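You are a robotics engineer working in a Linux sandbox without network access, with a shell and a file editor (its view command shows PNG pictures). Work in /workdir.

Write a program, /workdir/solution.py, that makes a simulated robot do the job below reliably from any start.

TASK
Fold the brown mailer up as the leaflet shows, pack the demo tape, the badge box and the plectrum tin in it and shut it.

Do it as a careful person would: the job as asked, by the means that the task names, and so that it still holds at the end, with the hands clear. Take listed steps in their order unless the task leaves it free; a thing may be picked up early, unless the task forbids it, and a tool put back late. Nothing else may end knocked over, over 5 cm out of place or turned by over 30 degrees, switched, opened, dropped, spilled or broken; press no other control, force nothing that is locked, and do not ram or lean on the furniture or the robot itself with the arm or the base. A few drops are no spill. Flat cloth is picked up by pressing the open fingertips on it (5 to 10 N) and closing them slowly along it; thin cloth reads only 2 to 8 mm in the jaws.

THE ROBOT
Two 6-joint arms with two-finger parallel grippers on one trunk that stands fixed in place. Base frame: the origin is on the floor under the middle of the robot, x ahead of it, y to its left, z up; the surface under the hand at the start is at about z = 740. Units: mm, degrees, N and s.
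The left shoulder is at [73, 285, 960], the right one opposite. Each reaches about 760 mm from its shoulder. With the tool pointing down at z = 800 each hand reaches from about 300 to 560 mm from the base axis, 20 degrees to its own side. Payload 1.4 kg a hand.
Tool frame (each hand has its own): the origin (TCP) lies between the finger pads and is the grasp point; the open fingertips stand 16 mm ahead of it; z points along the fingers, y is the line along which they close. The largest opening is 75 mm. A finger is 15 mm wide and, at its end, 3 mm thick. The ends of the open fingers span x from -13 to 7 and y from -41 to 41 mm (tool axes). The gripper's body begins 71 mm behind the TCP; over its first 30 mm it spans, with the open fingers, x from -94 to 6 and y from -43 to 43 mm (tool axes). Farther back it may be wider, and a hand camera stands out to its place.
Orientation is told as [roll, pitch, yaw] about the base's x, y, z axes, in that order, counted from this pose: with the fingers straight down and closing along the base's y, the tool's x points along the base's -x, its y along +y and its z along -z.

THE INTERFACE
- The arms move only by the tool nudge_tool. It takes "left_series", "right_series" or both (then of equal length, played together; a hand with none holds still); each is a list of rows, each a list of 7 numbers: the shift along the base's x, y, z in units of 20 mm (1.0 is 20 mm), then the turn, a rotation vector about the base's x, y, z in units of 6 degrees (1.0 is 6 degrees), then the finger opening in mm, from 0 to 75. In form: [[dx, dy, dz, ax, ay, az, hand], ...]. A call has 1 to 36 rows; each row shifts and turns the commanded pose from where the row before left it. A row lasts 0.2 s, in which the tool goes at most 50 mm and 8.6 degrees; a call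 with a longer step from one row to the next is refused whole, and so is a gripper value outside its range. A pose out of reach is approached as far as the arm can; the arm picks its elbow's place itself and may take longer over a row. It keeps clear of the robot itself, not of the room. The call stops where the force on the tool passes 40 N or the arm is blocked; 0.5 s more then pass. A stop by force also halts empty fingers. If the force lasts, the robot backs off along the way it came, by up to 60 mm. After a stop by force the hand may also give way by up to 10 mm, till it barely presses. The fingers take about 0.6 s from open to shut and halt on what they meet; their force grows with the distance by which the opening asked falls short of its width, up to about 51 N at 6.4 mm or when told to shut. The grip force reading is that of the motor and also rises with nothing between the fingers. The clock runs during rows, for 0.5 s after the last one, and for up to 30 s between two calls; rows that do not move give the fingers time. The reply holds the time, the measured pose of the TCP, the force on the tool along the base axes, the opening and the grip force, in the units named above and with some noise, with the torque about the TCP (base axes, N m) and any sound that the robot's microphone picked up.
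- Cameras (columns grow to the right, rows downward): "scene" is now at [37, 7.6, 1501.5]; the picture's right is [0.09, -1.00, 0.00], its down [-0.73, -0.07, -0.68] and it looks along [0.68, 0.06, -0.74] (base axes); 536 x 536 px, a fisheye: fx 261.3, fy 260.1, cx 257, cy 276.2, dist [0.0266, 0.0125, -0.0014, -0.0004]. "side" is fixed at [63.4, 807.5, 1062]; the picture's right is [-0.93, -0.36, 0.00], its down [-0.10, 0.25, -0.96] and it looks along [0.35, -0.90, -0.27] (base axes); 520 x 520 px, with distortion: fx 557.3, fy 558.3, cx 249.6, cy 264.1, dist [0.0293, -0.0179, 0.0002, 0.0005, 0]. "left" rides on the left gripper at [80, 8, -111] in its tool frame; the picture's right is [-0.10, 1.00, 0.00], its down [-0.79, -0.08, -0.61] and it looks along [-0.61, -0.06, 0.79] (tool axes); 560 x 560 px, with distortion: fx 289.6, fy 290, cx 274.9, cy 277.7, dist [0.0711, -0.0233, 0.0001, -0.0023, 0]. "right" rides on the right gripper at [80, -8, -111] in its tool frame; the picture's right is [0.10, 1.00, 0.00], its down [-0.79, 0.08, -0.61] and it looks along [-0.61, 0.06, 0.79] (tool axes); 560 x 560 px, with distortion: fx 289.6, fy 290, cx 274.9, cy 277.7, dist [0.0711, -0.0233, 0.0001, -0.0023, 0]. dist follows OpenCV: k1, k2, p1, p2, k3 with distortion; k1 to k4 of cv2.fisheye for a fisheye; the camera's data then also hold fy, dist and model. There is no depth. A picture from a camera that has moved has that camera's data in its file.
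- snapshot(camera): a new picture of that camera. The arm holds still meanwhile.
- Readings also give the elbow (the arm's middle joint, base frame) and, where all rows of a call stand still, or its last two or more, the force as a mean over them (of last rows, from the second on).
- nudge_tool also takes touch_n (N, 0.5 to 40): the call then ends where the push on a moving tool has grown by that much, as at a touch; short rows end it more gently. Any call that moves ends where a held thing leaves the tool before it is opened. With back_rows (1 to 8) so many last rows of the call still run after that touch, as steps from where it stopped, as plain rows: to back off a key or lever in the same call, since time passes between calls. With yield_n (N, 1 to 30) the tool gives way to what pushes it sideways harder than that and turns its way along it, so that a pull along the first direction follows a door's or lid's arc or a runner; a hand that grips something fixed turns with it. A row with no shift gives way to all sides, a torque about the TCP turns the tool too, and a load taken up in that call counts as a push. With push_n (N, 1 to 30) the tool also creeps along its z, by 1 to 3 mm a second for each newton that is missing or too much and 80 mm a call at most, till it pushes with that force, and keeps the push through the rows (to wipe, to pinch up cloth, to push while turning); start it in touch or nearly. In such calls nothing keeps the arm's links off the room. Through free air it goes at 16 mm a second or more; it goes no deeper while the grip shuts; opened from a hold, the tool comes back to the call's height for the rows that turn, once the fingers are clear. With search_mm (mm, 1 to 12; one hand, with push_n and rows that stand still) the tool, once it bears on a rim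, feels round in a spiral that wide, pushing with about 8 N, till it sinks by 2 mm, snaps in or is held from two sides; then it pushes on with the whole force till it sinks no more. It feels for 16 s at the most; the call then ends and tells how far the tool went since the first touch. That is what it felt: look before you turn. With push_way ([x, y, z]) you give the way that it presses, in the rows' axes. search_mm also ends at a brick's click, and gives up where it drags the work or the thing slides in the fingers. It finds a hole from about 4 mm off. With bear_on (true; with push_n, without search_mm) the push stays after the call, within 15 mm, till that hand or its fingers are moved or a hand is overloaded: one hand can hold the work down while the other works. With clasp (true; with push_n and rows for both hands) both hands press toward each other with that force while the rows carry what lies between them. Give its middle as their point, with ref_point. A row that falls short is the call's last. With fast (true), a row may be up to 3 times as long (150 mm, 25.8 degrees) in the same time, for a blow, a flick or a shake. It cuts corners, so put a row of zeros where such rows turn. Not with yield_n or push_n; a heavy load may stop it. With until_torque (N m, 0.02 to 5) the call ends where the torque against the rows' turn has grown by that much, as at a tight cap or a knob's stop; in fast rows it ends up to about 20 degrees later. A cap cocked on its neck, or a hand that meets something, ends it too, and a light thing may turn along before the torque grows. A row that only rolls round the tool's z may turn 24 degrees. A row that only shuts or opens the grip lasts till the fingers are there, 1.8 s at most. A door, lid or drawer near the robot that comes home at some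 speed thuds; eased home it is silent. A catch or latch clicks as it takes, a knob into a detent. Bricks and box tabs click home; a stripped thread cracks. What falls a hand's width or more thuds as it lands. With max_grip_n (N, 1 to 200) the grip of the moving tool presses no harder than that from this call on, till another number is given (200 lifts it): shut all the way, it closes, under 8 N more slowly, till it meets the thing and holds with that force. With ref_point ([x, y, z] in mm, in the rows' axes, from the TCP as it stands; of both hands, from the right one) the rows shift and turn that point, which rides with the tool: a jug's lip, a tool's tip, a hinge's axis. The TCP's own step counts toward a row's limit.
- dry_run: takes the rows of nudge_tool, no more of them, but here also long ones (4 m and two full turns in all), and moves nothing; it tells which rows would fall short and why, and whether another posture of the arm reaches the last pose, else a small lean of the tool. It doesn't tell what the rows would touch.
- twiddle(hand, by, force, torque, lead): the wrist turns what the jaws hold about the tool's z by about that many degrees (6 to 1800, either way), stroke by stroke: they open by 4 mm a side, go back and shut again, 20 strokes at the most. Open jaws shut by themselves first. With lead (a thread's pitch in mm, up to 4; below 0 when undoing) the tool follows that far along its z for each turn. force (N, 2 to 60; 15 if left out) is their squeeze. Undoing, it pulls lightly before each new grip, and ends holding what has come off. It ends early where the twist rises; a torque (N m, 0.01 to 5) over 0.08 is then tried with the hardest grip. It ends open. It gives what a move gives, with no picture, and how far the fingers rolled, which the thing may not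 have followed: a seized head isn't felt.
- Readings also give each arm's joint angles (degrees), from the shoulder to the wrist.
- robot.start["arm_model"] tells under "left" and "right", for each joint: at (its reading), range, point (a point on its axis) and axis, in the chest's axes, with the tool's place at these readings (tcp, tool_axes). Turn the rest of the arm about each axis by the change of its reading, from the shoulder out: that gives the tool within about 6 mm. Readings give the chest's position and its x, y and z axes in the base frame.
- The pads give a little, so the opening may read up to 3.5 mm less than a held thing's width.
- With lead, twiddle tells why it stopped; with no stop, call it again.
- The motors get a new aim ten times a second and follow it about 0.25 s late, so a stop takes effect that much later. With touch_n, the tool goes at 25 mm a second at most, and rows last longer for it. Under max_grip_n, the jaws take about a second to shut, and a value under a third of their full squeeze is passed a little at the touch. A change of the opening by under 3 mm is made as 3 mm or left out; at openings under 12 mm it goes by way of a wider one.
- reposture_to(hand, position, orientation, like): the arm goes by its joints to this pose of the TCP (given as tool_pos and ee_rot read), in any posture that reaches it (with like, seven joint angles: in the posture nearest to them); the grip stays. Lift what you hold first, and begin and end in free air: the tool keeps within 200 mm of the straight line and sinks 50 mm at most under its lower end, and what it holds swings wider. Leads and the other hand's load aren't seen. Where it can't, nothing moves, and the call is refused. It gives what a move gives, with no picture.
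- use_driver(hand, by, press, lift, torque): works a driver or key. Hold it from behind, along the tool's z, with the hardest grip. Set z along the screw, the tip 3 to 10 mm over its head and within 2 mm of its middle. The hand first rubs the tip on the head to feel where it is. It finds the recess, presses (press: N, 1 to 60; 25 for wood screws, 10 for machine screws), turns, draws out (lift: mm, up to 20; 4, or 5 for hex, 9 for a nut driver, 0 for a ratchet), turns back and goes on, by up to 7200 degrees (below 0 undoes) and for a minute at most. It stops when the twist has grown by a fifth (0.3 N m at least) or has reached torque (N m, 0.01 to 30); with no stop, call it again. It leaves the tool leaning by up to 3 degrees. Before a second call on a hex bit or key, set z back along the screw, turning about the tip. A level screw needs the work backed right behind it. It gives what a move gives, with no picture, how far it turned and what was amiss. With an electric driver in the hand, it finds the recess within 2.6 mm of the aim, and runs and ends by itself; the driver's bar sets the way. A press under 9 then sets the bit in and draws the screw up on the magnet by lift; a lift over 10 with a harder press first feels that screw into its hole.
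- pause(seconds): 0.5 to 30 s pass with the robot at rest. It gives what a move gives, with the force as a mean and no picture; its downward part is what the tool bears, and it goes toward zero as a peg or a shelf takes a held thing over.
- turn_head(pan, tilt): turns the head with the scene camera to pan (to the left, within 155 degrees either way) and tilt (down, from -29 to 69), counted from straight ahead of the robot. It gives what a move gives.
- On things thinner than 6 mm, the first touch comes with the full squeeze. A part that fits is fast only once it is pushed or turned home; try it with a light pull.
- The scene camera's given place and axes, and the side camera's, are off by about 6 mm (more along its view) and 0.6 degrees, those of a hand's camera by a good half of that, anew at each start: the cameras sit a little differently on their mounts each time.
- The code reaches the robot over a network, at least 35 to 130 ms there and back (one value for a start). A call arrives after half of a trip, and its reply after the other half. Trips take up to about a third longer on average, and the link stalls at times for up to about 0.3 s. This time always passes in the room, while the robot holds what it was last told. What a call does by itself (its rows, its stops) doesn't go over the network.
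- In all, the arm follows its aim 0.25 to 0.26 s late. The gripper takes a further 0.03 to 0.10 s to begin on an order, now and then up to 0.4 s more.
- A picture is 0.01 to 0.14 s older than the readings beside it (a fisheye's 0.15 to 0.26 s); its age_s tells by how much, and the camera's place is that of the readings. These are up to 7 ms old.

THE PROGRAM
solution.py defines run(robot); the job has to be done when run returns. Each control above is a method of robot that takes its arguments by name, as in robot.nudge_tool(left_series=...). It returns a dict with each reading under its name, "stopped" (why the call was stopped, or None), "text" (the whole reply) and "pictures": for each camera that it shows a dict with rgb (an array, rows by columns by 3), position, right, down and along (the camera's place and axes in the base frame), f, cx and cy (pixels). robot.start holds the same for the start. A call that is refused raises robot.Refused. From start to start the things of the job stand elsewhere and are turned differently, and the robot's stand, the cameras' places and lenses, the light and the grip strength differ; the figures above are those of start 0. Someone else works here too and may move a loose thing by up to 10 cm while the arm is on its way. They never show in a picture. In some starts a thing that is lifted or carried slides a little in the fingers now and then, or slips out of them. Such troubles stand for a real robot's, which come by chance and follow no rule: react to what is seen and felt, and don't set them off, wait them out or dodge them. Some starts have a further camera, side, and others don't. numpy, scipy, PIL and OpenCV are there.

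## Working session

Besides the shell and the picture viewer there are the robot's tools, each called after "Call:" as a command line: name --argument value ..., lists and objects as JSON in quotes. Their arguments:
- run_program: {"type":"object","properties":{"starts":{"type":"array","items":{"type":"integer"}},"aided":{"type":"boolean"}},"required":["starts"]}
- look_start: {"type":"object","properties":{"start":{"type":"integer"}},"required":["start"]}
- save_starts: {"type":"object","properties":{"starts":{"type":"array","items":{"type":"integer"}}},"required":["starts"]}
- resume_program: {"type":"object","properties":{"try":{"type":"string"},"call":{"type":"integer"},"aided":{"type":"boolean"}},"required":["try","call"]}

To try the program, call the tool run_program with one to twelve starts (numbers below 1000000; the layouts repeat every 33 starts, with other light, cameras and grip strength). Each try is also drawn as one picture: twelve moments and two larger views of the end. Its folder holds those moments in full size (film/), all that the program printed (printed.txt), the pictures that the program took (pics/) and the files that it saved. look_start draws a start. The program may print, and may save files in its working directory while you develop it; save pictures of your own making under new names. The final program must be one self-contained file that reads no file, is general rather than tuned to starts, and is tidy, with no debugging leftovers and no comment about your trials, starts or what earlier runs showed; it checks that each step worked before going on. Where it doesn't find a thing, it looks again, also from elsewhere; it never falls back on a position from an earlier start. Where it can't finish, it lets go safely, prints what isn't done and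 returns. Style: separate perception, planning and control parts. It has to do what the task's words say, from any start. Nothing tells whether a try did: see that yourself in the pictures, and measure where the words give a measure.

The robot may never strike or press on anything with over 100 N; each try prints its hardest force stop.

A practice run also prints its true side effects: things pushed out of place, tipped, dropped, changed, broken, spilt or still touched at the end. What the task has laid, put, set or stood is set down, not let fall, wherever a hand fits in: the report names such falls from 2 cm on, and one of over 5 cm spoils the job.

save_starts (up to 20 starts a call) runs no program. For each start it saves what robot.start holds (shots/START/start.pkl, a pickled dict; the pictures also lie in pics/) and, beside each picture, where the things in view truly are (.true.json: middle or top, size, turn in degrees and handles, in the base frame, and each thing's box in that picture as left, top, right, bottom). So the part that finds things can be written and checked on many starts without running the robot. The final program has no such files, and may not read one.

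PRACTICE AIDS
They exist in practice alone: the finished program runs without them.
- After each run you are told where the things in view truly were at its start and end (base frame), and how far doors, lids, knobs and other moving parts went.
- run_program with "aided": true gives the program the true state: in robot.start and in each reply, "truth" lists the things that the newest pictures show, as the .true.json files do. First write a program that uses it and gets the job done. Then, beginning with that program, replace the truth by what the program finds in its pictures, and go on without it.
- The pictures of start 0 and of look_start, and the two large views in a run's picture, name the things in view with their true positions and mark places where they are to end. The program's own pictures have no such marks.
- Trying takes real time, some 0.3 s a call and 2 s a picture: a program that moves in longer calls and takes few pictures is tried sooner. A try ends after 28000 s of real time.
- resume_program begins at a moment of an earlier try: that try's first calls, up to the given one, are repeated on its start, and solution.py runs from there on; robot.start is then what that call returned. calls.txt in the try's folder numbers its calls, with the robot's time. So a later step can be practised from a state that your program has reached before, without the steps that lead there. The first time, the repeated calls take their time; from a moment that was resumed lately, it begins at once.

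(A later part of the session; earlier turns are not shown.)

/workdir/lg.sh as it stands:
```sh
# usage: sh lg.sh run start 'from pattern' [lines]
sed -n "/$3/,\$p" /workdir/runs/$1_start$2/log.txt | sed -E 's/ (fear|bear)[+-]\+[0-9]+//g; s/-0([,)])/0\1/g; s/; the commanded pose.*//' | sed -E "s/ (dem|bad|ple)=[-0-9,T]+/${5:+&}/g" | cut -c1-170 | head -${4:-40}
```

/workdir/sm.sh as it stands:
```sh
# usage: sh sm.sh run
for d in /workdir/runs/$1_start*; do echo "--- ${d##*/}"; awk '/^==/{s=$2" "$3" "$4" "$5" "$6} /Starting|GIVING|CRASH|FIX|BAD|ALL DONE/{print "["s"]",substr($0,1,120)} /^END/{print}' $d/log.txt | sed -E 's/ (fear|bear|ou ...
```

Call:
run_program --starts '[42,46,47,48,49,50,51,52]' --aided true

```text
start 42: the program ran to its end; ended at 895 s after 453 calls; force stops 0; side effects: none; picture: runs/103_start42/film.png
truly, at the start (base frame, mm): brown mailer middle [491.0, 159.0, 741.0], turned 178.0 degrees; demo tape middle [420.0, 445.0, 775.0], turned -78.0 degrees; brown mailer inside top [491.0, 155.0, 743.0], turned 178.0 degrees; badge box middle [504.0, -325.0, 749.0], turned 2.0 degrees; plectrum tin middle [303.0, -123.0, 748.0], turned -79.0 degrees; brown mailer right inner wall middle [284.0, 166.0, 741.0], turned to 0.0 degrees (shut 90.0, open 0.0); brown mailer right wall top middle [324.0, 165.0, 741.0], turned to 0.0 degrees (shut 90.0, open 0.0); brown mailer right lid wing middle [378.0, -21.0, 741.0], turned to 0.0 degrees (shut 90.0, open 0.0); brown mailer right outer wall middle [363.0, 163.0, 741.0], turned to -0.0 degrees (shut 90.0, open 0.0); brown mailer right front ear middle [381.0, 254.0, 741.0], turned to -0.0 degrees (shut 90.0, open 0.0); brown mailer right back ear middle [375.0, 71.0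, 741.0], turned to 0.0 degrees (shut 90.0, open 0.0); brown mailer tuck flap middle [482.0, -113.0, 741.0], turned to -0.0 degrees (shut 90.0, open 0.0); brown mailer lid middle [485.0, -25.0, 741.0], turned to -0.0 degrees (shut 90.0, open 0.0); brown mailer front wall middle [494.0, 252.0, 741.0], turned to 0.0 degrees (shut 90.0, open 0.0); brown mailer back wall middle [488.0, 66.0, 741.0], turned to -0.0 degrees (shut 90.0, open 0.0); brown mailer left lid wing middle [591.0, -28.0, 741.0], turned to 0.0 degrees (shut 90.0, open 0.0)
truly, at the end (base frame, mm): brown mailer middle [422.0, -1.0, 741.0], turned -90.0 degrees; demo tape middle [451.0, -2.0, 778.0], turned -89.0 degrees; brown mailer inside top [426.0, -1.0, 743.0], turned -90.0 degrees; badge box middle [409.0, -30.0, 752.0], turned 0.0 degrees; plectrum tin middle [409.0, 29.0, 751.0], turned -179.0 degrees; brown mailer right wall top middle [423.0, -89.0, 815.0], turned to 88.2 degrees (shut 90.0, open 0.0); brown mailer left wall top middle [421.0, 87.0, 815.0], turned to 88.9 degrees (shut 90.0, open 0.0)
truly, parts that move: brown mailer right inner wall turns from 90 (shut) to 0 (open) degrees: 0 at the start, 0 to 108.9 on the way, 91.2 at the end; brown mailer right wall top turns from 90 (shut) to 0 (open) degrees: 0 at the start, -0.4 to 99.6 on the way, 88.2 at the end; brown mailer right lid wing turns from 90 (shut) to 0 (open) degrees: 0 at the start, -1.4 to 172 on the way, 99.7 at the end; brown mailer right outer wall turns from 90 (shut) to 0 (open) degrees: -0 at the start, -0.7 to 90.3 on the way, 89.6 at the end; brown mailer right front ear turns from 90 (shut) to 0 (open) degrees: -0 at the start, -73 to 152.5 on the way, 89.5 at the end; brown mailer right back ear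 turns from 90 (shut) to 0 (open) degrees: 0 at the start, -25.9 to 152 on the way, 89.5 at the end; brown mailer tuck flap turns from 90 (shut) to 0 (open) degrees: -0 at the start, -1.2 to 112.2 on the way, 90.5 at the end; brown mailer lid turns from 90 (shut) to 0 (open) degrees: -0 at the start, -92.2 to 89.3 on the way, 89.1 at the end

start 46: the program ran to its end; ended at 864 s after 447 calls; force stops 0; side effects: none; picture: runs/103_start46/film.png
truly, at the start (base frame, mm): brown mailer middle [408.0, 77.0, 741.0], turned 6.0 degrees; demo tape middle [469.0, 474.0, 775.0], turned -79.0 degrees; brown mailer inside top [408.0, 81.0, 743.0], turned 6.0 degrees; badge box middle [336.0, -187.0, 749.0], turned -54.0 degrees; plectrum tin middle [514.0, -131.0, 748.0], turned -92.0 degrees; brown mailer left lid wing middle [284.0, 250.0, 741.0], turned to 0.0 degrees (shut 90.0, open 0.0); brown mailer lid middle [390.0, 261.0, 741.0], turned to -0.0 degrees (shut 90.0, open 0.0); brown mailer left back ear middle [287.0, 158.0, 741.0], turned to 0.0 degrees (shut 90.0, open 0.0); brown mailer back wall middle [399.0, 170.0, 741.0], turned to -0.0 degrees (shut 90.0, open 0.0); brown mailer left front ear middle [305.0, -25.0, 741.0], turned to -0.0 degrees (shut 90.0, open 0.0); brown mailer tuck flap middle [382.0, 348.0, 741.0], turned to -0.0 degrees (shut 90.0, open 0.0); brown mailer left wall top middle [241.0, 61.0, 741.0], turned to 0.0 degrees (shut 90.0, open 0.0); brown mailer left outer wall middle [281.0, 65.0, 741.0], turned to -0.0 degrees (shut 90.0, open 0.0); brown mailer left inner wall middle [202.0, 57.0, 741.0], turned to 0.0 degrees (shut 90.0, open 0.0); brown mailer right lid wing middle [496.0, 271.0, 741.0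], turned to 0.0 degrees (shut 90.0, open 0.0); brown mailer front wall middle [417.0, -15.0, 741.0], turned to 0.0 degrees (shut 90.0, open 0.0)
truly, at the end (base frame, mm): brown mailer middle [424.0, 4.0, 741.0], turned -90.0 degrees; demo tape middle [454.0, 3.0, 778.0], turned -90.0 degrees; brown mailer inside top [428.0, 4.0, 743.0], turned -90.0 degrees; badge box middle [410.0, -24.0, 752.0], turned 1.0 degrees; plectrum tin middle [412.0, 33.0, 751.0], turned -179.0 degrees; brown mailer left wall top middle [423.0, 91.0, 814.0], turned to 90.7 degrees (shut 90.0, open 0.0); brown mailer right wall top middle [425.0, -84.0, 815.0], turned to 87.4 degrees (shut 90.0, open 0.0)
truly, parts that move: brown mailer left lid wing turns from 90 (shut) to 0 (open) degrees: 0 at the start, -1.5 to 172 on the way, 99.2 at the end; brown mailer lid turns from 90 (shut) to 0 (open) degrees: -0 at the start, -92.3 to 89.5 on the way, 89.3 at the end; brown mailer left back ear turns from 90 (shut) to 0 (open) degrees: 0 at the start, -26 to 151.5 on the way, 89.5 at the end; brown mailer back wall turns from 90 (shut) to 0 (open) degrees: -0 at the start, -0 to 147.5 on the way, 90.8 at the end; brown mailer left front ear turns from 90 (shut) to 0 (open) degrees: -0 at the start, -73.1 to 152.4 on the way, 89.5 at the end; brown mailer tuck flap turns from 90 (shut) to 0 (open) degrees: -0 at the start, -1.2 to 113.6 on the way, 90.4 at the end; brown mailer left wall top turns from 90 (shut) to 0 (open) degrees: 0 at the start, -0.5 to 99.5 on the way, 90.7 at the end; brown mailer left outer wall turns from 90 (shut) to 0 (open) degrees: -0 at the start, -0.1 to 90.3 on the way, 89.6 at the end

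start 47: the program ran to its end; ended at 918 s after 459 calls; force stops 0; side effects: none; picture: runs/103_start47/film.png
truly, at the start (base frame, mm): brown mailer middle [441.0, -41.0, 741.0], turned 156.0 degrees; demo tape middle [320.0, 246.0, 775.0], turned -92.0 degrees; brown mailer inside top [439.0, -45.0, 743.0], turned 156.0 degrees; badge box middle [595.0, -288.0, 749.0], turned 109.0 degrees; plectrum tin middle [410.0, -418.0, 748.0], turned -73.0 degrees; brown mailer right inner wall middle [252.0, 42.0, 741.0], turned to 0.0 degrees (shut 90.0, open 0.0); brown mailer right wall top middle [288.0, 26.0, 741.0], turned to 0.0 degrees (shut 90.0, open 0.0); brown mailer lid middle [366.0, -210.0, 741.0], turned to -0.0 degrees (shut 90.0, open 0.0); brown mailer right outer wall middle [324.0, 10.0, 741.0], turned to -0.0 degrees (shut 90.0, open 0.0); brown mailer tuck flap middle [331.0, -290.0, 741.0], turned to -0.0 degrees (shut 90.0, open 0.0); brown mailer left lid wing middle [464.0, -252.0, 741.0], turned to 0.0 degrees (shut 90.0, open 0.0); brown mailer right front ear middle [375.0, 88.0, 741.0], turned to -0.0 degrees (shut 90.0, open 0.0); brown mailer right back ear middle [301.0, -80.0, 741.0], turned to 0.0 degrees (shut 90.0, open 0.0); brown mailer back wall middle [403.0, -126.0, 741.0], turned to -0.0 degrees (shut 90.0, open 0.0); brown mailer right lid wing middle [269.0, -166.0, 741.0], turned to 0.0 degrees (shut 90.0, open 0.0); brown mailer left back ear middle [507.0, -170.0, 741.0], turned to 0.0 degrees (shut 90.0, open 0.0)
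truly, at the end (base frame, mm): brown mailer middle [421.0, -6.0, 741.0], turned -90.0 degrees; demo tape middle [450.0, -9.0, 778.0], turned -91.0 degrees; brown mailer inside top [425.0, -6.0, 743.0], turned -90.0 degrees; badge box middle [406.0, -36.0, 752.0], turned 0.0 degrees; plectrum tin middle [407.0, 23.0, 751.0], turned 0.0 degrees; brown mailer right wall top middle [421.0, -94.0, 815.0], turned to 88.4 degrees (shut 90.0, open 0.0); brown mailer left wall top middle [421.0, 81.0, 815.0], turned to 89.3 degrees (shut 90.0, open 0.0)
truly, parts that move: brown mailer right inner wall turns from 90 (shut) to 0 (open) degrees: 0 at the start, 0 to 105.9 on the way, 91 at the end; brown mailer right wall top turns from 90 (shut) to 0 (open) degrees: 0 at the start, -0.5 to 99.6 on the way, 88.4 at the end; brown mailer lid turns from 90 (shut) to 0 (open) degrees: -0 at the start, -97.8 to 89.2 on the way, 89.1 at the end; brown mailer right outer wall turns from 90 (shut) to 0 (open) degrees: -0 at the start, -1 to 90.3 on the way, 89.6 at the end; brown mailer tuck flap turns from 90 (shut) to 0 (open) degrees: -0 at the start, -1.1 to 114.2 on the way, 90.6 at the end; brown mailer left lid wing turns from 90 (shut) to 0 (open) degrees: 0 at the start, -0.3 to 161.8 on the way, 92.9 at the end; brown mailer right front ear turns from 90 (shut) to 0 (open) degrees: -0 at the start, -71.3 to 151.7 on the way, 89.5 at the end; brown mailer right back ear turns from 90 (shut) to 0 (open) degrees: 0 at the start, -35.5 to 152.1 on the way, 89.5 at the end

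start 48: the program ran to its end; ended at 910 s after 454 calls; force stops 0; side effects: none; picture: runs/103_start48/film.png
truly, at the start (base frame, mm): brown mailer middle [402.0, 8.0, 741.0], turned -106.0 degrees; demo tape middle [538.0, 387.0, 775.0], turned -91.0 degrees; brown mailer inside top [406.0, 7.0, 743.0], turned -106.0 degrees; badge box middle [587.0, -323.0, 749.0], turned -105.0 degrees; plectrum tin middle [456.0, -254.0, 748.0], turned 50.0 degrees; brown mailer left front ear middle [345.0, 141.0, 741.0], turned to -0.0 degrees (shut 90.0, open 0.0); brown mailer right wall top middle [357.0, -153.0, 741.0], turned to 0.0 degrees (shut 90.0, open 0.0); brown mailer right inner wall middle [346.0, -191.0, 741.0], turned to 0.0 degrees (shut 90.0, open 0.0); brown mailer right outer wall middle [367.0, -115.0, 741.0], turned to -0.0 degrees (shut 90.0, open 0.0); brown mailer right front ear middle [283.0, -76.0, 741.0], turned to -0.0 degrees (shut 90.0, open 0.0); brown mailer front wall middle [313.0, 33.0, 741.0], turned to -0.0 degrees (shut 90.0, open 0.0); brown mailer left outer wall middle [437.0, 130.0, 741.0], turned to -0.0 degrees (shut 90.0, open 0.0); brown mailer left wall top middle [448.0, 169.0, 741.0], turned to 0.0 degrees (shut 90.0, open 0.0); brown mailer right back ear middle [460.0, -126.0, 741.0], turned to 0.0 degrees (shut 90.0, open 0.0); brown mailer left inner wall middle [458.0, 207.0, 741.0], turned to 0.0 degrees (shut 90.0, open 0.0); brown mailer left back ear middle [521.0, 91.0, 741.0], turned to 0.0 degrees (shut 90.0, open 0.0)
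truly, at the end (base frame, mm): brown mailer middle [425.0, 1.0, 741.0], turned -90.0 degrees; demo tape middle [452.0, 3.0, 778.0], turned -90.0 degrees; brown mailer inside top [429.0, 1.0, 743.0], turned -90.0 degrees; badge box middle [413.0, -31.0, 752.0], turned -180.0 degrees; plectrum tin middle [412.0, 29.0, 751.0], turned 0.0 degrees; brown mailer right wall top middle [425.0, -86.0, 815.0], turned to 89.2 degrees (shut 90.0, open 0.0); brown mailer left wall top middle [425.0, 89.0, 814.0], turned to 93.4 degrees (shut 90.0, open 0.0)
truly, parts that move: brown mailer left front ear turns from 90 (shut) to 0 (open) degrees: -0 at the start, -73 to 152.3 on the way, 89.5 at the end; brown mailer right wall top turns from 90 (shut) to 0 (open) degrees: 0 at the start, -0.3 to 99.5 on the way, 89.2 at the end; brown mailer right inner wall turns from 90 (shut) to 0 (open) degrees: 0 at the start, -0.1 to 105.3 on the way, 90.3 at the end; brown mailer right outer wall turns from 90 (shut) to 0 (open) degrees: -0 at the start, -1.9 to 90.3 on the way, 89.6 at the end; brown mailer right front ear turns from 90 (shut) to 0 (open) degrees: -0 at the start, -73 to 152.7 on the way, 89.5 at the end; brown mailer front wall turns from 90 (shut) to 0 (open) degrees: -0 at the start, -0 to 159.8 on the way, 89.5 at the end; brown mailer left outer wall turns from 90 (shut) to 0 (open) degrees: -0 at the start, -1.8 to 90.3 on the way, 89.6 at the end; brown mailer left wall top turns from 90 (shut) to 0 (open) degrees: 0 at the start, -0.5 to 98.7 on the way, 93.4 at the end

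start 49: the program ran to its end; ended at 654 s after 364 calls; force stops 1, the hardest at 40 N; side effects: none; picture: runs/103_start49/film.png
truly, at the start (base frame, mm): brown mailer middle [477.0, 11.0, 741.0], turned -143.0 degrees; demo tape middle [419.0, 324.0, 775.0], turned -64.0 degrees; brown mailer inside top [480.0, 7.0, 743.0], turned -143.0 degrees; badge box middle [328.0, -456.0, 749.0], turned -21.0 degrees; plectrum tin middle [347.0, -257.0, 748.0], turned 55.0 degrees; brown mailer right front ear middle [332.0, 16.0, 741.0], turned to -0.0 degrees (shut 90.0, open 0.0); brown mailer right inner wall middle [313.0, -114.0, 741.0], turned to 0.0 degrees (shut 90.0, open 0.0); brown mailer front wall middle [421.0, 85.0, 741.0], turned to 0.0 degrees (shut 90.0, open 0.0); brown mailer right wall top middle [344.0, -90.0, 741.0], turned to 0.0 degrees (shut 90.0, open 0.0); brown mailer right outer wall middle [376.0, -66.0, 741.0], turned to -0.0 degrees (shut 90.0, open 0.0); brown mailer right back ear middle [443.0, -130.0, 741.0], turned to 0.0 degrees (shut 90.0, open 0.0); brown mailer left front ear middle [512.0, 152.0, 741.0], turned to -0.0 degrees (shut 90.0, open 0.0); brown mailer right lid wing middle [503.0, -200.0, 741.0], turned to 0.0 degrees (shut 90.0, open 0.0); brown mailer back wall middle [534.0, -64.0, 741.0], turned to -0.0 degrees (shut 90.0, open 0.0); brown mailer left outer wall middle [579.0, 88.0, 741.0], turned to -0.0 degrees (shut 90.0, open 0.0); brown mailer left wall top middle [611.0, 112.0, 741.0], turned to 0.0 degrees (shut 90.0, open 0.0)
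truly, at the end (base frame, mm): brown mailer middle [375.0, 12.0, 741.0], turned -90.0 degrees; demo tape middle [419.0, 551.0, 775.0], turned -45.0 degrees; brown mailer inside top [379.0, 12.0, 743.0], turned -90.0 degrees; badge box middle [328.0, -456.0, 749.0], turned -21.0 degrees; plectrum tin middle [426.0, -465.0, 748.0], turned 1.0 degrees; brown mailer left lid wing middle [473.0, 119.0, 851.0], turned to -0.6 degrees (shut 90.0, open 0.0); brown mailer right inner wall middle [376.0, -195.0, 742.0], turned to 0.3 degrees (shut 90.0, open 0.0); brown mailer right lid wing middle [474.0, -95.0, 851.0], turned to -1.0 degrees (shut 90.0, open 0.0); brown mailer left wall top middle [375.0, 99.0, 814.0], turned to 90.4 degrees (shut 90.0, open 0.0); brown mailer right wall top middle [376.0, -156.0, 742.0], turned to -0.3 degrees (shut 90.0, open 0.0)
truly, parts that move: brown mailer right front ear turns from 90 (shut) to 0 (open) degrees: -0 at the start, -74.3 to 152.5 on the way, 86.9 at the end; brown mailer right inner wall turns from 90 (shut) to 0 (open) degrees: 0 at the start, -0.2 to 0.5 on the way, 0.3 at the end; brown mailer front wall turns from 90 (shut) to 0 (open) degrees: 0 at the start, 0 to 160.2 on the way, 88.6 at the end; brown mailer right wall top turns from 90 (shut) to 0 (open) degrees: 0 at the start, -0.4 to 0 on the way, -0.3 at the end; brown mailer right outer wall turns from 90 (shut) to 0 (open) degrees: -0 at the start, -0.1 to 8.2 on the way, 0.5 at the end; brown mailer right back ear turns from 90 (shut) to 0 (open) degrees: 0 at the start, -28.1 to 151.5 on the way, 86.8 at the end; brown mailer left front ear turns from 90 (shut) to 0 (open) degrees: -0 at the start, -74.3 to 152.7 on the way, 89.5 at the end; brown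 mailer right lid wing turns from 90 (shut) to 0 (open) degrees: 0 at the start, -2.1 to 2.2 on the way, -1 at the end

start 50: the program ran to its end; ended at 916 s after 479 calls; force stops 0; side effects: none; picture: runs/103_start50/film.png
truly, at the start (base frame, mm): brown mailer middle [453.0, 12.0, 741.0], turned -163.0 degrees; demo tape middle [421.0, 356.0, 775.0], turned -58.0 degrees; brown mailer inside top [454.0, 8.0, 743.0], turned -163.0 degrees; badge box middle [322.0, -183.0, 749.0], turned 43.0 degrees; plectrum tin middle [550.0, -342.0, 748.0], turned -107.0 degrees; brown mailer right lid wing middle [407.0, -196.0, 741.0], turned to 0.0 degrees (shut 90.0, open 0.0); brown mailer right back ear middle [373.0, -109.0, 741.0], turned to 0.0 degrees (shut 90.0, open 0.0); brown mailer front wall middle [425.0, 100.0, 741.0], turned to 0.0 degrees (shut 90.0, open 0.0); brown mailer right front ear middle [318.0, 66.0, 741.0], turned to -0.0 degrees (shut 90.0, open 0.0); brown mailer right wall top middle [293.0, -38.0, 741.0], turned to 0.0 degrees (shut 90.0, open 0.0); brown mailer right outer wall middle [331.0, -26.0, 741.0], turned to -0.0 degrees (shut 90.0, open 0.0); brown mailer right inner wall middle [256.0, -50.0, 741.0], turned to 0.0 degrees (shut 90.0, open 0.0); brown mailer lid middle [508.0, -164.0, 741.0], turned to -0.0 degrees (shut 90.0, open 0.0); brown mailer back wall middle [481.0, -77.0, 741.0], turned to -0.0 degrees (shut 90.0, open 0.0); brown mailer left front ear middle [533.0, 133.0, 741.0], turned to -0.0 degrees (shut 90.0, open 0.0); brown mailer tuck flap middle [535.0, -248.0, 741.0], turned to -0.0 degrees (shut 90.0, open 0.0)
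truly, at the end (base frame, mm): brown mailer middle [420.0, -2.0, 741.0], turned -90.0 degrees; demo tape middle [452.0, -1.0, 778.0], turned -90.0 degrees; brown mailer inside top [424.0, -2.0, 743.0], turned -90.0 degrees; badge box middle [404.0, -30.0, 752.0], turned 0.0 degrees; plectrum tin middle [407.0, 28.0, 751.0], turned 180.0 degrees; brown mailer right wall top middle [420.0, -90.0, 815.0], turned to 88.5 degrees (shut 90.0, open 0.0); brown mailer left wall top middle [420.0, 86.0, 815.0], turned to 89.5 degrees (shut 90.0, open 0.0)
truly, parts that move: brown mailer right lid wing turns from 90 (shut) to 0 (open) degrees: 0 at the start, -1.4 to 171.7 on the way, 98.7 at the end; brown mailer right back ear turns from 90 (shut) to 0 (open) degrees: 0 at the start, -23.9 to 152 on the way, 89.5 at the end; brown mailer front wall turns from 90 (shut) to 0 (open) degrees: 0 at the start, 0 to 159.5 on the way, 89.3 at the end; brown mailer right front ear turns from 90 (shut) to 0 (open) degrees: -0 at the start, -72.1 to 152.6 on the way, 89.5 at the end; brown mailer right wall top turns from 90 (shut) to 0 (open) degrees: 0 at the start, -0.5 to 98.7 on the way, 88.5 at the end; brown mailer right outer wall turns from 90 (shut) to 0 (open) degrees: -0 at the start, -0.7 to 90.3 on the way, 89.6 at the end; brown mailer right inner wall turns from 90 (shut) to 0 (open) degrees: 0 at the start, -0.1 to 109.4 on the way, 90.9 at the end; brown mailer lid turns from 90 (shut) to 0 (open) degrees: -0 at the start, -89.9 to 89.4 on the way, 89 at the end

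start 51: the program ran to its end; ended at 887 s after 456 calls; force stops 0; side effects: none; picture: runs/103_start51/film.png
truly, at the start (base frame, mm): brown mailer middle [469.0, 50.0, 741.0], turned -23.0 degrees; demo tape middle [420.0, 395.0, 775.0], turned -78.0 degrees; brown mailer inside top [471.0, 54.0, 743.0], turned -23.0 degrees; badge box middle [347.0, -252.0, 749.0], turned -80.0 degrees; plectrum tin middle [527.0, -235.0, 748.0], turned 46.0 degrees; brown mailer left wall top middle [315.0, 117.0, 741.0], turned to 0.0 degrees (shut 90.0, open 0.0); brown mailer left inner wall middle [279.0, 132.0, 741.0], turned to 0.0 degrees (shut 90.0, open 0.0); brown mailer left outer wall middle [352.0, 101.0, 741.0], turned to -0.0 degrees (shut 90.0, open 0.0); brown mailer left back ear middle [402.0, 179.0, 741.0], turned to 0.0 degrees (shut 90.0, open 0.0); brown mailer left front ear middle [329.0, 11.0, 741.0], turned to -0.0 degrees (shut 90.0, open 0.0); brown mailer front wall middle [432.0, -35.0, 741.0], turned to 0.0 degrees (shut 90.0, open 0.0); brown mailer left lid wing middle [444.0, 261.0, 741.0], turned to 0.0 degrees (shut 90.0, open 0.0); brown mailer back wall middle [506.0, 136.0, 741.0], turned to -0.0 degrees (shut 90.0, open 0.0); brown mailer right front ear middle [536.0, -79.0, 741.0], turned to -0.0 degrees (shut 90.0, open 0.0); brown mailer lid middle [542.0, 220.0, 741.0], turned to -0.0 degrees (shut 90.0, open 0.0); brown mailer right outer wall middle [586.0, 0.0, 741.0], turned to -0.0 degrees (shut 90.0, open 0.0)
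truly, at the end (base frame, mm): brown mailer middle [423.0, -5.0, 741.0], turned -89.0 degrees; demo tape middle [451.0, -3.0, 778.0], turned -89.0 degrees; brown mailer inside top [427.0, -5.0, 743.0], turned -89.0 degrees; badge box middle [410.0, -37.0, 752.0], turned 0.0 degrees; plectrum tin middle [409.0, 25.0, 751.0], turned 1.0 degrees; brown mailer right wall top middle [424.0, -93.0, 815.0], turned to 89.5 degrees (shut 90.0, open 0.0); brown mailer left wall top middle [423.0, 83.0, 814.0], turned to 93.3 degrees (shut 90.0, open 0.0)
truly, parts that move: brown mailer left wall top turns from 90 (shut) to 0 (open) degrees: 0 at the start, -0.5 to 99.1 on the way, 93.3 at the end; brown mailer left inner wall turns from 90 (shut) to 0 (open) degrees: 0 at the start, -0.1 to 107.3 on the way, 86.2 at the end; brown mailer left outer wall turns from 90 (shut) to 0 (open) degrees: -0 at the start, -1.5 to 90.3 on the way, 89.6 at the end; brown mailer left back ear turns from 90 (shut) to 0 (open) degrees: 0 at the start, -26 to 151.8 on the way, 89.9 at the end; brown mailer left front ear turns from 90 (shut) to 0 (open) degrees: -0 at the start, -68.7 to 152.2 on the way, 89.5 at the end; brown mailer front wall turns from 90 (shut) to 0 (open) degrees: 0 at the start, -0.1 to 158.5 on the way, 89.3 at the end; brown mailer left lid wing turns from 90 (shut) to 0 (open) degrees: 0 at the start, -2 to 155 on the way, 89.2 at the end; brown mailer back wall turns from 90 (shut) to 0 (open) degrees: -0 at the start, -0 to 147.5 on the way, 90.4 at the end

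start 52: the program ran to its end; ended at 903 s after 466 calls; force stops 0; side effects: none; picture: runs/103_start52/film.png
truly, at the start (base frame, mm): brown mailer middle [475.0, -191.0, 741.0], turned -32.0 degrees; demo tape middle [486.0, 314.0, 775.0], turned -103.0 degrees; brown mailer inside top [477.0, -187.0, 743.0], turned -32.0 degrees; badge box middle [400.0, -389.0, 749.0], turned 74.0 degrees; plectrum tin middle [659.0, -475.0, 748.0], turned 25.0 degrees; brown mailer left front ear middle [331.0, -210.0, 741.0], turned to -0.0 degrees (shut 90.0, open 0.0); brown mailer left inner wall middle [299.0, -82.0, 741.0], turned to -0.0 degrees (shut 90.0, open 0.0); brown mailer front wall middle [426.0, -270.0, 741.0], turned to 0.0 degrees (shut 90.0, open 0.0); brown mailer left wall top middle [333.0, -103.0, 741.0], turned to -0.0 degrees (shut 90.0, open 0.0); brown mailer left outer wall middle [367.0, -124.0, 741.0], turned to -0.0 degrees (shut 90.0, open 0.0); brown mailer left back ear middle [427.0, -54.0, 741.0], turned to 0.0 degrees (shut 90.0, open 0.0); brown mailer right front ear middle [523.0, -328.0, 741.0], turned to -0.0 degrees (shut 90.0, open 0.0); brown mailer left lid wing middle [481.0, 22.0, 741.0], turned to 0.0 degrees (shut 90.0, open 0.0); brown mailer right outer wall middle [584.0, -258.0, 741.0], turned to -0.0 degrees (shut 90.0, open 0.0); brown mailer back wall middle [524.0, -111.0, 741.0], turned to -0.0 degrees (shut 90.0, open 0.0); brown mailer right wall top middle [618.0, -279.0, 741.0], turned to 0.0 degrees (shut 90.0, open 0.0)
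truly, at the end (base frame, mm): brown mailer middle [417.0, -6.0, 741.0], turned -91.0 degrees; demo tape middle [448.0, -9.0, 778.0], turned -90.0 degrees; brown mailer inside top [421.0, -7.0, 743.0], turned -91.0 degrees; badge box middle [402.0, -37.0, 752.0], turned 179.0 degrees; plectrum tin middle [401.0, 22.0, 751.0], turned -1.0 degrees; brown mailer right wall top middle [416.0, -94.0, 815.0], turned to 88.5 degrees (shut 90.0, open 0.0); brown mailer left wall top middle [417.0, 81.0, 814.0], turned to 93.1 degrees (shut 90.0, open 0.0)
truly, parts that move: brown mailer left front ear turns from 90 (shut) to 0 (open) degrees: -0 at the start, -72.5 to 152.7 on the way, 89.5 at the end; brown mailer left inner wall turns from 90 (shut) to 0 (open) degrees: -0 at the start, -0.1 to 108.4 on the way, 86.3 at the end; brown mailer front wall turns from 90 (shut) to 0 (open) degrees: 0 at the start, 0 to 159.6 on the way, 89.4 at the end; brown mailer left wall top turns from 90 (shut) to 0 (open) degrees: -0 at the start, -0.5 to 99.2 on the way, 93.1 at the end; brown mailer left outer wall turns from 90 (shut) to 0 (open) degrees: -0 at the start, -0.6 to 90.3 on the way, 89.6 at the end; brown mailer left back ear turns from 90 (shut) to 0 (open) degrees: 0 at the start, -26.9 to 151.6 on the way, 90 at the end; brown mailer right front ear turns from 90 (shut) to 0 (open) degrees: -0 at the start, -72.5 to 152.9 on the way, 89.5 at the end; brown mailer left lid wing turns from 90 (shut) to 0 (open) degrees: 0 at the start, -1.5 to 172 on the way, 100.3 at the end
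```

```bash
cd /workdir; sh sm.sh 103; sh lg.sh 103 49 'roll the left' 140 | cut -c1-220
```

```text
--- 103_start42
[426 shut the lid sim] ALL DONE
END front=89 back=90 lid=89 flap=90 top+=88 inner+=91 wing+=100 top-=89 inner-=90 wing-=99 @=422,-1,-90 dem=451,-2,778,-89 bad=409,-30,752,0 ple=409,29,751,-179 sim 895 real 1441
--- 103_start46
[420 shut the lid sim] ALL DONE
END front=89 back=91 lid=89 flap=90 top+=87 inner+=92 wing+=99 top-=91 inner-=89 wing-=99 @=424,4,-90 dem=454,3,778,-90 bad=410,-24,752,1 ple=412,33,751,-179 sim 864 real 1367
--- 103_start47
[432 shut the lid sim] ALL DONE
END front=89 back=91 lid=89 flap=91 top+=88 inner+=91 wing+=98 top-=89 inner-=90 wing-=93 @=421,-6,-90 dem=450,-9,778,-91 bad=406,-36,752,0 ple=407,23,751,0 sim 918 real 1437
--- 103_start48
[427 shut the lid sim] ALL DONE
END front=90 back=91 lid=89 flap=90 top+=89 inner+=90 wing+=97 top-=93 inner-=86 wing-=92 @=425,1,-90 dem=452,3,778,-90 bad=413,-31,752,-180 ple=412,29,751,0 sim 909 real 1449
--- 103_start49
[222 roll the left wall] Starting over: stopped in row 4 (right hand): the force on the tool passed its limit at 40 N (the readings are from afte
[222 roll the left wall] GIVING UP roll the left wall it did not work in 4 attempts
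END front=89 back=89 lid=-46 fear+=87 bear+=87 wing+=-1 top-=90 inner-=89 wing-=-1 @=375,12,-90 dem=419,551,775,-45 bad=328,-456,749,-21 ple=426,-465,748,1 sim 654 real 1144
--- 103_start50
[281 pack the badge box] Starting over: stopped in row 14 (right hand): the held thing left the tool
[452 shut the lid sim] ALL DONE
END front=89 back=91 lid=89 flap=91 top+=88 inner+=91 wing+=99 top-=90 inner-=90 wing-=90 @=420,-2,-90 dem=452,-1,778,-90 bad=404,-30,752,0 ple=407,28,751,180 sim 916 real 1440
--- 103_start51
[429 shut the lid sim] ALL DONE
END front=89 back=90 lid=89 flap=91 top+=90 inner+=90 wing+=100 top-=93 inner-=86 wing-=89 @=423,-5,-89 dem=451,-3,778,-89 bad=410,-37,752,0 ple=409,25,751,1 sim 887 real 1454
--- 103_start52
[439 shut the lid sim] ALL DONE
END front=89 back=90 lid=89 flap=90 top+=88 inner+=91 wing+=100 top-=93 inner-=86 wing-=100 @=417,-6,-91 dem=448,-9,778,-90 bad=402,-37,752,179 ple=401,22,751,-1 sim 903 real 1425
== 222 roll the left wall sim 413 real 716
223 drag l(-399,-44,360) F(1,0,-1) e(0,-2,1) r(0,0,0) w29.8  
224 pinch r(-25,-57,48) F(0,0,1) e(0,1,0) r(0,0,0) w50.2  
225 pinch r(-23,-57,48) F(0,0,1) e(1,0,0) r(0,0,0) w2.5 back=77 @=369,7,-89 
226 track r(-24,-60,49) F(2,-2,0) e(1,-2,1) r(0,0,0) w2.5 front=86 back=75 @=381,5,-89 T1 
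227 let_go r(-24,-61,107) F(1,1,0) e(1,0,-1) r(0,0,0) w49.6 @=381,5,-89 
231 SURVEY 891/907=0.98 0.2s d (-1,0,-1)  
232 pinch r(89,39,54) F(0,-1,0) e(1,-1,0) r(0,0,0) w39.5  
233 pinch r(87,39,55) F(1,-1,1) e(1,-1,1) r(0,0,0) w2.1 back=74 bear+=89 @=381,4,-89 
234 approach r(93,27,49) F(0,1,0) e(0,-1,0) r(0,0,0) w2.1 l(-278,-11,79) F(0,-1,0) e(-1,-2,-1) r(0,0,0) w0.0 back=88 outer+=8 @=382,3,-90 T8 
235 scoop l(-219,-10,15) F(-2,2,-1) e(0,-1,1) r(0,0,0) w0.0  
236 set_down r(88,25,47) F(1,0,10) e(3,-3,-2) r(-1,0,0) w2.1 bear+=90 outer+=1 outer-=10 top-=6 inner-=5 @=382,3,-90 
238 GLANCE 250/294=0.85 0.1s d (-3,1,0) outer--10  
239 fold l(-85,17,124) F(-1,2,0) e(1,-3,1) r(0,0,0) w56.2 back=89 fear-=90 bear-=90 outer-=90 top-=8 inner-=7 @=382,3,-90 T1 
240 fold l(-50,20,94) F(-2,-1,2) e(-3,1,-2) r(0,0,0) w56.2 back=88 outer+=0 top-=58 inner-=13 @=382,3,-90 
241 fold l(-59,20,37) F(0,-1,3) e(-1,1,3) r(0,1,0) w34.0 top-=99 inner-=49 
242 gather l(-80,22,30) F(-1,-2,3) e(0,3,6) r(1,0,0) w26.0 inner-=62 
243 squeeze l(-88,22,32) F(-1,-1,0) e(1,1,-2) r(0,0,1) w8.4 bear+=91 outer+=1 top-=72 inner-=108 @=382,2,-89  <stopped in row 4 (right hand): the force on the tool passed
Starting over: stopped in row 4 (right hand): the force on the tool passed its limit at 40 N (the readings are from after the stop)
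244 back_out l(-88,-19,75) F(1,0,0) e(0,1,1) r(0,0,0) w33.4 top-=79 inner-=100 
245 back_out r(86,2,104) F(-1,1,-1) e(1,0,0) r(0,0,0) w27.0 bear+=87 outer+=0 
251 SURVEY 846/884=0.96 0.3s d (0,0,0) back-0 outer-+0 top-+11 inner--10  
252 pinch r(86,29,50) F(0,0,1) e(-1,1,0) r(0,0,0) w40.1  
253 pinch r(87,29,50) F(0,0,1) e(-1,1,0) r(0,0,0) w2.1 bear+=90 top-=80 @=382,3,-89 
254 approach r(87,27,49) F(0,1,4) e(-1,0,-1) r(0,0,0) w2.1 l(-65,20,129) F(0,1,0) e(-1,-1,-2) r(0,0,0) w75.0 bear+=89 inner-=99 @=383,3,-89 
255 scoop l(-103,19,63) F(0,0,0) e(-2,-2,-1) r(0,0,0) w75.0 front=88 heard: click, click
256 set_down r(88,25,47) F(0,2,9) e(0,-3,-3) r(-1,0,0) w2.1  
258 GLANCE 199/208=0.96 0.1s d (-4,0,-1) top-+10 inner--9  
259 fold l(-92,18,60) F(0,0,0) e(1,-2,1) r(0,0,0) w75.0  
260 fold l(-65,12,26) F(1,0,0) e(-6,-8,-9) r(-2,2,0) w34.8 bear+=90 top-=81 @=382,1,-89 
261 gather l(-81,15,23) F(-1,-4,9) e(0,-5,-1) r(-1,1,-1) w25.8  
262 squeeze l(-89,16,26) F(4,2,-5) e(-1,-4,-8) r(-1,0,0) w8.6 back=89 outer+=1 top-=84 inner-=97 @=382,3,-89 T1 
263 ease l(-88,15,25) F(0,0,1) e(-1,-5,-3) r(-1,0,0) w9.3  
264 push_home l(-89,15,21) F(-3,-6,22) e(-2,-5,3) r(-1,0,0) w9.3 back=88 bear+=89 inner-=96 @=382,3,-89 
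265 push_home l(-91,12,16) F(-2,-5,31) e(-4,-8,-1) r(-1,1,0) w9.3 top-=90 inner-=90 
266 squeeze l(-89,16,25) F(1,2,-4) e(-1,-4,-9) r(-1,1,0) w8.6 back=89 bear+=90 @=382,3,-89 T1 
267 ease l(-87,20,27) F(-1,0,0) e(-1,0,-1) r(0,0,0) w12.5 bear+=89 
268 push_home l(-88,19,22) F(-2,-5,23) e(-2,-1,4) r(0,0,0) w12.7 back=88 @=382,3,-89 
269 push_home l(-90,16,17) F(-1,-4,28) e(-4,-4,0) r(0,1,0) w12.7  
270 squeeze l(-89,20,26) F(2,2,-5) e(-2,0,-8) r(0,0,0) w8.6 back=89 @=382,4,-89 T1 
271 ease l(-88,19,26) F(0,0,0) e(-1,-2,-2) r(0,0,0) w9.3 @=381,4,-89 T1 
272 push_home l(-89,18,21) F(-2,-5,19) e(-2,-2,3) r(0,1,0) w9.3 back=88 @=382,4,-89 
273 push_home l(-91,15,16) F(-2,-3,29) e(-4,-5,-1) r(-1,1,0) w9.3  
274 squeeze l(-88,20,27) F(1,1,-5) e(-3,-1,-7) r(-1,1,0) w8.6 back=89 @=381,5,-89 T1 
275 ease l(-87,21,27) F(-1,-1,1) e(-3,-1,-1) r(0,1,0) w11.2  
276 push_home l(-88,19,21) F(-2,-4,19) e(-4,-3,3) r(-1,1,0) w11.4 back=88 top-=91 @=381,5,-89 
277 push_home l(-90,17,16) F(-2,-4,29) e(-6,-4,-1) r(-1,1,0) w11.6  
278 squeeze l(-89,20,26) F(2,2,-5) e(-3,-1,-8) r(0,1,0) w8.6 back=89 @=381,5,-89 T1 
279 ease l(-87,20,25) F(0,0,0) e(-2,-2,-3) r(0,0,0) w9.3 @=380,5,-89 T1 
280 push_home l(-88,18,21) F(-3,-4,19) e(-3,-3,3) r(0,1,0) w9.3 back=88 @=381,5,-89 
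281 push_home l(-91,16,16) F(-3,-4,28) e(-6,-5,-1) r(-1,1,0) w9.3  
282 leave l(-77,22,97) F(0,0,-2) e(-2,1,2) r(0,0,0) w29.6 back=89 inner-=89 
283 attempt l(-240,-22,235) F(1,-1,0) e(1,0,-2) r(0,0,0) w29.6  
284 let_go r(91,3,103) F(0,1,-2) e(1,0,0) r(0,0,0) w35.0 bear+=87 
288 SURVEY 845/875=0.97 0.3s d (0,1,-1) back-0 outer--0 top--2 inner-+1  
289 pinch r(88,25,47) F(0,-2,1) e(1,-1,-2) r(0,0,0) w40.1  
290 pinch r(87,28,48) F(0,0,0) e(0,0,-1) r(0,0,0) w2.1 bear+=89 outer+=0 @=381,6,-90 
291 approach r(87,28,47) F(0,-2,5) e(0,-1,-2) r(0,0,0) w2.1 l(-67,21,129) F(0,0,1) e(-2,-1,-1) r(0,0,0) w74.7 @=381,6,-90 T1 
292 scoop l(-103,20,62) F(0,0,0) e(-1,-1,-2) r(0,0,0) w74.7  
293 set_down r(88,25,46) F(0,1,9) e(0,-3,-4) r(-1,0,0) w2.1  
295 GLANCE 199/211=0.94 0.1s d (-3,0,0)  
296 fold l(-92,18,59) F(0,1,-1) e(1,-1,-1) r(0,0,0) w74.9  
297 fold l(-66,14,26) F(0,0,0) e(-6,-7,-9) r(-2,1,0) w34.8 bear+=90 top-=90 @=380,3,-89 
298 gather l(-82,17,22) F(1,-1,5) e(0,-4,-2) r(-1,1,0) w25.6 back=88 
299 squeeze l(-88,18,25) F(3,3,-4) e(-1,-4,-9) r(-2,0,0) w8.6 outer+=1 top-=89 inner-=91 @=379,6,-89 T1 
300 ease l(-88,17,24) F(0,1,0) e(-1,-6,-4) r(-1,0,0) w9.3  
301 push_home l(-89,17,21) F(-1,-4,20) e(-2,-6,3) r(-1,0,0) w9.3 @=379,6,-89 
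302 push_home l(-91,14,15) F(-2,-6,31) e(-4,-8,-2) r(-2,1,0) w9.3 top-=90 inner-=90 
303 squeeze l(-88,18,25) F(1,1,-5) e(-1,-5,-9) r(-1,0,0) w8.6 @=379,6,-89 T1 
304 ease l(-87,22,27) F(-1,-1,1) e(-1,-1,-1) r(0,0,0) w12.3 top-=89 
305 push_home l(-88,20,21) F(-2,-4,18) e(-3,-2,3) r(0,0,0) w12.5 top-=90 @=379,6,-89 
306 push_home l(-90,18,16) F(-2,-3,28) e(-4,-5,-1) r(-1,1,0) w12.5  
307 squeeze l(-88,21,27) F(1,2,-5) e(-3,-2,-7) r(0,1,0) w8.6 top-=91 @=378,8,-89 T1 
308 ease l(-88,20,26) F(0,0,0) e(-2,-3,-2) r(0,0,0) w9.3 top-=90 @=378,7,-89 T1 
309 push_home l(-88,20,21) F(-1,-3,18) e(-3,-3,3) r(0,1,0) w9.3 top-=91 @=378,8,-89 
310 push_home l(-91,17,16) F(-1,-5,28) e(-5,-6,-1) r(-1,1,0) w9.3 @=378,7,-89 
311 squeeze l(-89,22,26) F(2,2,-6) e(-4,-3,-8) r(-1,1,1) w8.6 top-=90 @=377,8,-89 T1 
312 ease l(-87,22,26) F(-1,0,2) e(-4,-2,-2) r(-1,0,0) w11.6  
313 push_home l(-88,21,21) F(-2,-4,20) e(-5,-4,3) r(-1,1,0) w11.8 bear+=89 top-=91 @=377,8,-89 
314 push_home l(-90,19,16) F(-3,-5,28) e(-7,-6,-1) r(-1,2,0) w11.8 inner-=89 
315 squeeze l(-88,22,26) F(0,1,-4) e(-3,-1,-8) r(-1,1,0) w8.6 back=89 bear+=90 @=378,8,-89 T1 
316 ease l(-87,22,25) F(0,-1,0) e(-2,-3,-3) r(-1,0,0) w9.3 @=377,8,-89 T1 
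317 push_home l(-88,20,21) F(-2,-3,20) e(-3,-3,3) r(0,0,0) w9.3 back=88 bear+=89 @=378,8,-89 
318 push_home l(-90,17,16) F(-2,-4,29) e(-5,-6,-1) r(-1,1,0) w9.3  
319 leave l(-77,24,96) F(-1,0,0) e(-2,1,1) r(1,0,0) w29.6  
320 attempt l(-238,-20,236) F(1,-1,1) e(-1,-1,-1) r(0,0,0) w29.6  
321 let_go r(90,7,105) F(0,-1,-1) e(0,2,1) r(0,0,0) w35.1 bear+=87 outer+=0 @=378,8,-90 
325 SURVEY 835/879=0.95 0.3s d (0,0,0) back+0 outer--0 top--2 inner-+1  
326 pinch r(87,26,48) F(1,-2,0) e(0,-2,-1) r(0,0,0) w40.1  
327 pinch r(87,27,48) F(0,-1,0) e(-1,-1,-1) r(0,0,0) w2.1 bear+=89 @=378,9,-90 
328 approach r(88,26,47) F(0,-1,5) e(0,-2,-2) r(0,0,0) w2.1 l(-67,19,128) F(1,1,0) e(-2,-3,-2) r(0,0,0) w75.0 @=378,9,-90 T1 
329 scoop l(-104,19,63) F(0,0,2) e(-2,-3,-1) r(0,0,0) w75.0  
330 set_down r(88,24,46) F(0,1,8) e(0,-5,-4) r(-1,0,0) w2.1  
332 GLANCE 204/218=0.94 0.1s d (-3,0,0)  
333 fold l(-92,16,59) F(0,0,0) e(1,-3,-1) r(0,0,0) w75.0 back=89 top-=90 
334 fold l(-65,13,27) F(0,0,1) e(-6,-8,-8) r(-2,1,0) w35.5 bear+=90 @=377,7,-89 T1 
335 gather l(-82,16,22) F(1,-1,1) e(-2,-5,-2) r(-1,1,0) w26.4 back=88 @=377,7,-89 
336 squeeze l(-88,17,25) F(3,2,-5) e(-1,-5,-9) r(-1,0,0) w8.6 outer+=1 top-=89 inner-=91 @=376,9,-89 T1 
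337 ease l(-88,17,24) F(0,1,0) e(-1,-6,-4) r(-1,0,0) w9.3  
338 push_home l(-89,15,20) F(-1,-5,20) e(-2,-6,2) r(-1,0,0) w9.3 @=377,9,-89 
339 push_home l(-91,13,16) F(-2,-5,31) e(-3,-9,-1) r(-2,1,0) w9.3 top-=90 inner-=90 
340 squeeze l(-89,17,25) F(2,1,-5) e(-2,-5,-9) r(-1,0,0) w8.6 @=376,9,-89 T1 
341 ease l(-88,20,27) F(0,-1,1) e(-2,-2,-1) r(0,0,0) w12.3 top-=89 @=377,9,-89 T1 
342 push_home l(-90,18,21) F(-2,-5,20) e(-3,-2,3) r(0,0,0) w12.5 top-=90 @=377,9,-90 
343 push_home l(-91,15,17) F(-3,-4,28) e(-5,-5,0) r(-1,1,0) w12.5  
344 squeeze l(-88,20,27) F(3,2,-5) e(-4,-3,-7) r(-1,1,0) w8.6 @=375,12,-89 T1 
345 ease l(-87,19,26) F(0,0,0) e(-3,-4,-2) r(-1,1,0) w9.3 bear+=89 
346 push_home l(-89,18,21) F(-3,-5,20) e(-4,-4,3) r(0,1,0) w9.3 @=375,12,-90 
347 push_home l(-90,16,16) F(-2,-4,30) e(-6,-6,-1) r(-1,1,0) w9.3 top-=91 
348 squeeze l(-88,21,26) F(2,2,-5) e(-4,-3,-8) r(-1,1,0) w8.6 top-=90 @=375,12,-89 T1 
349 ease l(-87,19,26) F(-1,0,0) e(-4,-3,-2) r(0,0,0) w11.6 @=375,12,-90 T1 
350 push_home l(-88,18,21) F(-2,-5,21) e(-5,-4,3) r(-1,1,0) w11.8 @=375,12,-90 
351 push_home l(-91,16,16) F(-2,-6,30) e(-8,-6,-1) r(-1,1,0) w11.8 top-=91 
352 squeeze l(-88,21,26) F(1,2,-4) e(-4,-3,-8) r(-1,1,0) w8.6 back=89 @=375,12,-89 T1 
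353 ease l(-87,20,25) F(1,-1,-1) e(-3,-3,-3) r(-1,0,0) w9.3 back=88 top-=90 
354 push_home l(-89,18,21) F(-2,-2,19) e(-4,-4,3) r(-1,1,0) w9.3 @=375,12,-90 
355 push_home l(-90,15,16) F(-2,-4,30) e(-6,-7,-1) r(-1,1,0) w9.3  
356 leave l(-78,23,97) F(1,1,-1) e(-3,1,2) r(0,0,0) w29.6 back=89 inner-=89 @=375,11,-90 T1 
357 attempt l(-234,-21,236) F(0,1,1) e(0,-1,0) r(0,0,0) w29.6 front=89 
358 let_go r(91,5,103) F(-1,2,-1) e(0,0,-1) r(0,0,0) w35.1 bear+=87 outer+=0 @=375,12,-90 
362 SURVEY 844/880=0.96 0.3s d (0,0,0) back-0 outer--0 top--1 inner-+1  
GIVING UP roll the left wall it did not work in 4 attempts
END front=89 back=89 lid=-46 fear+=87 bear+=87 wing+=-1 fear-=90 bear-=90 outer-=90 top-=90 inner-=89 wing-=-1 @=375,12,-90 sim 654 real 1144
```

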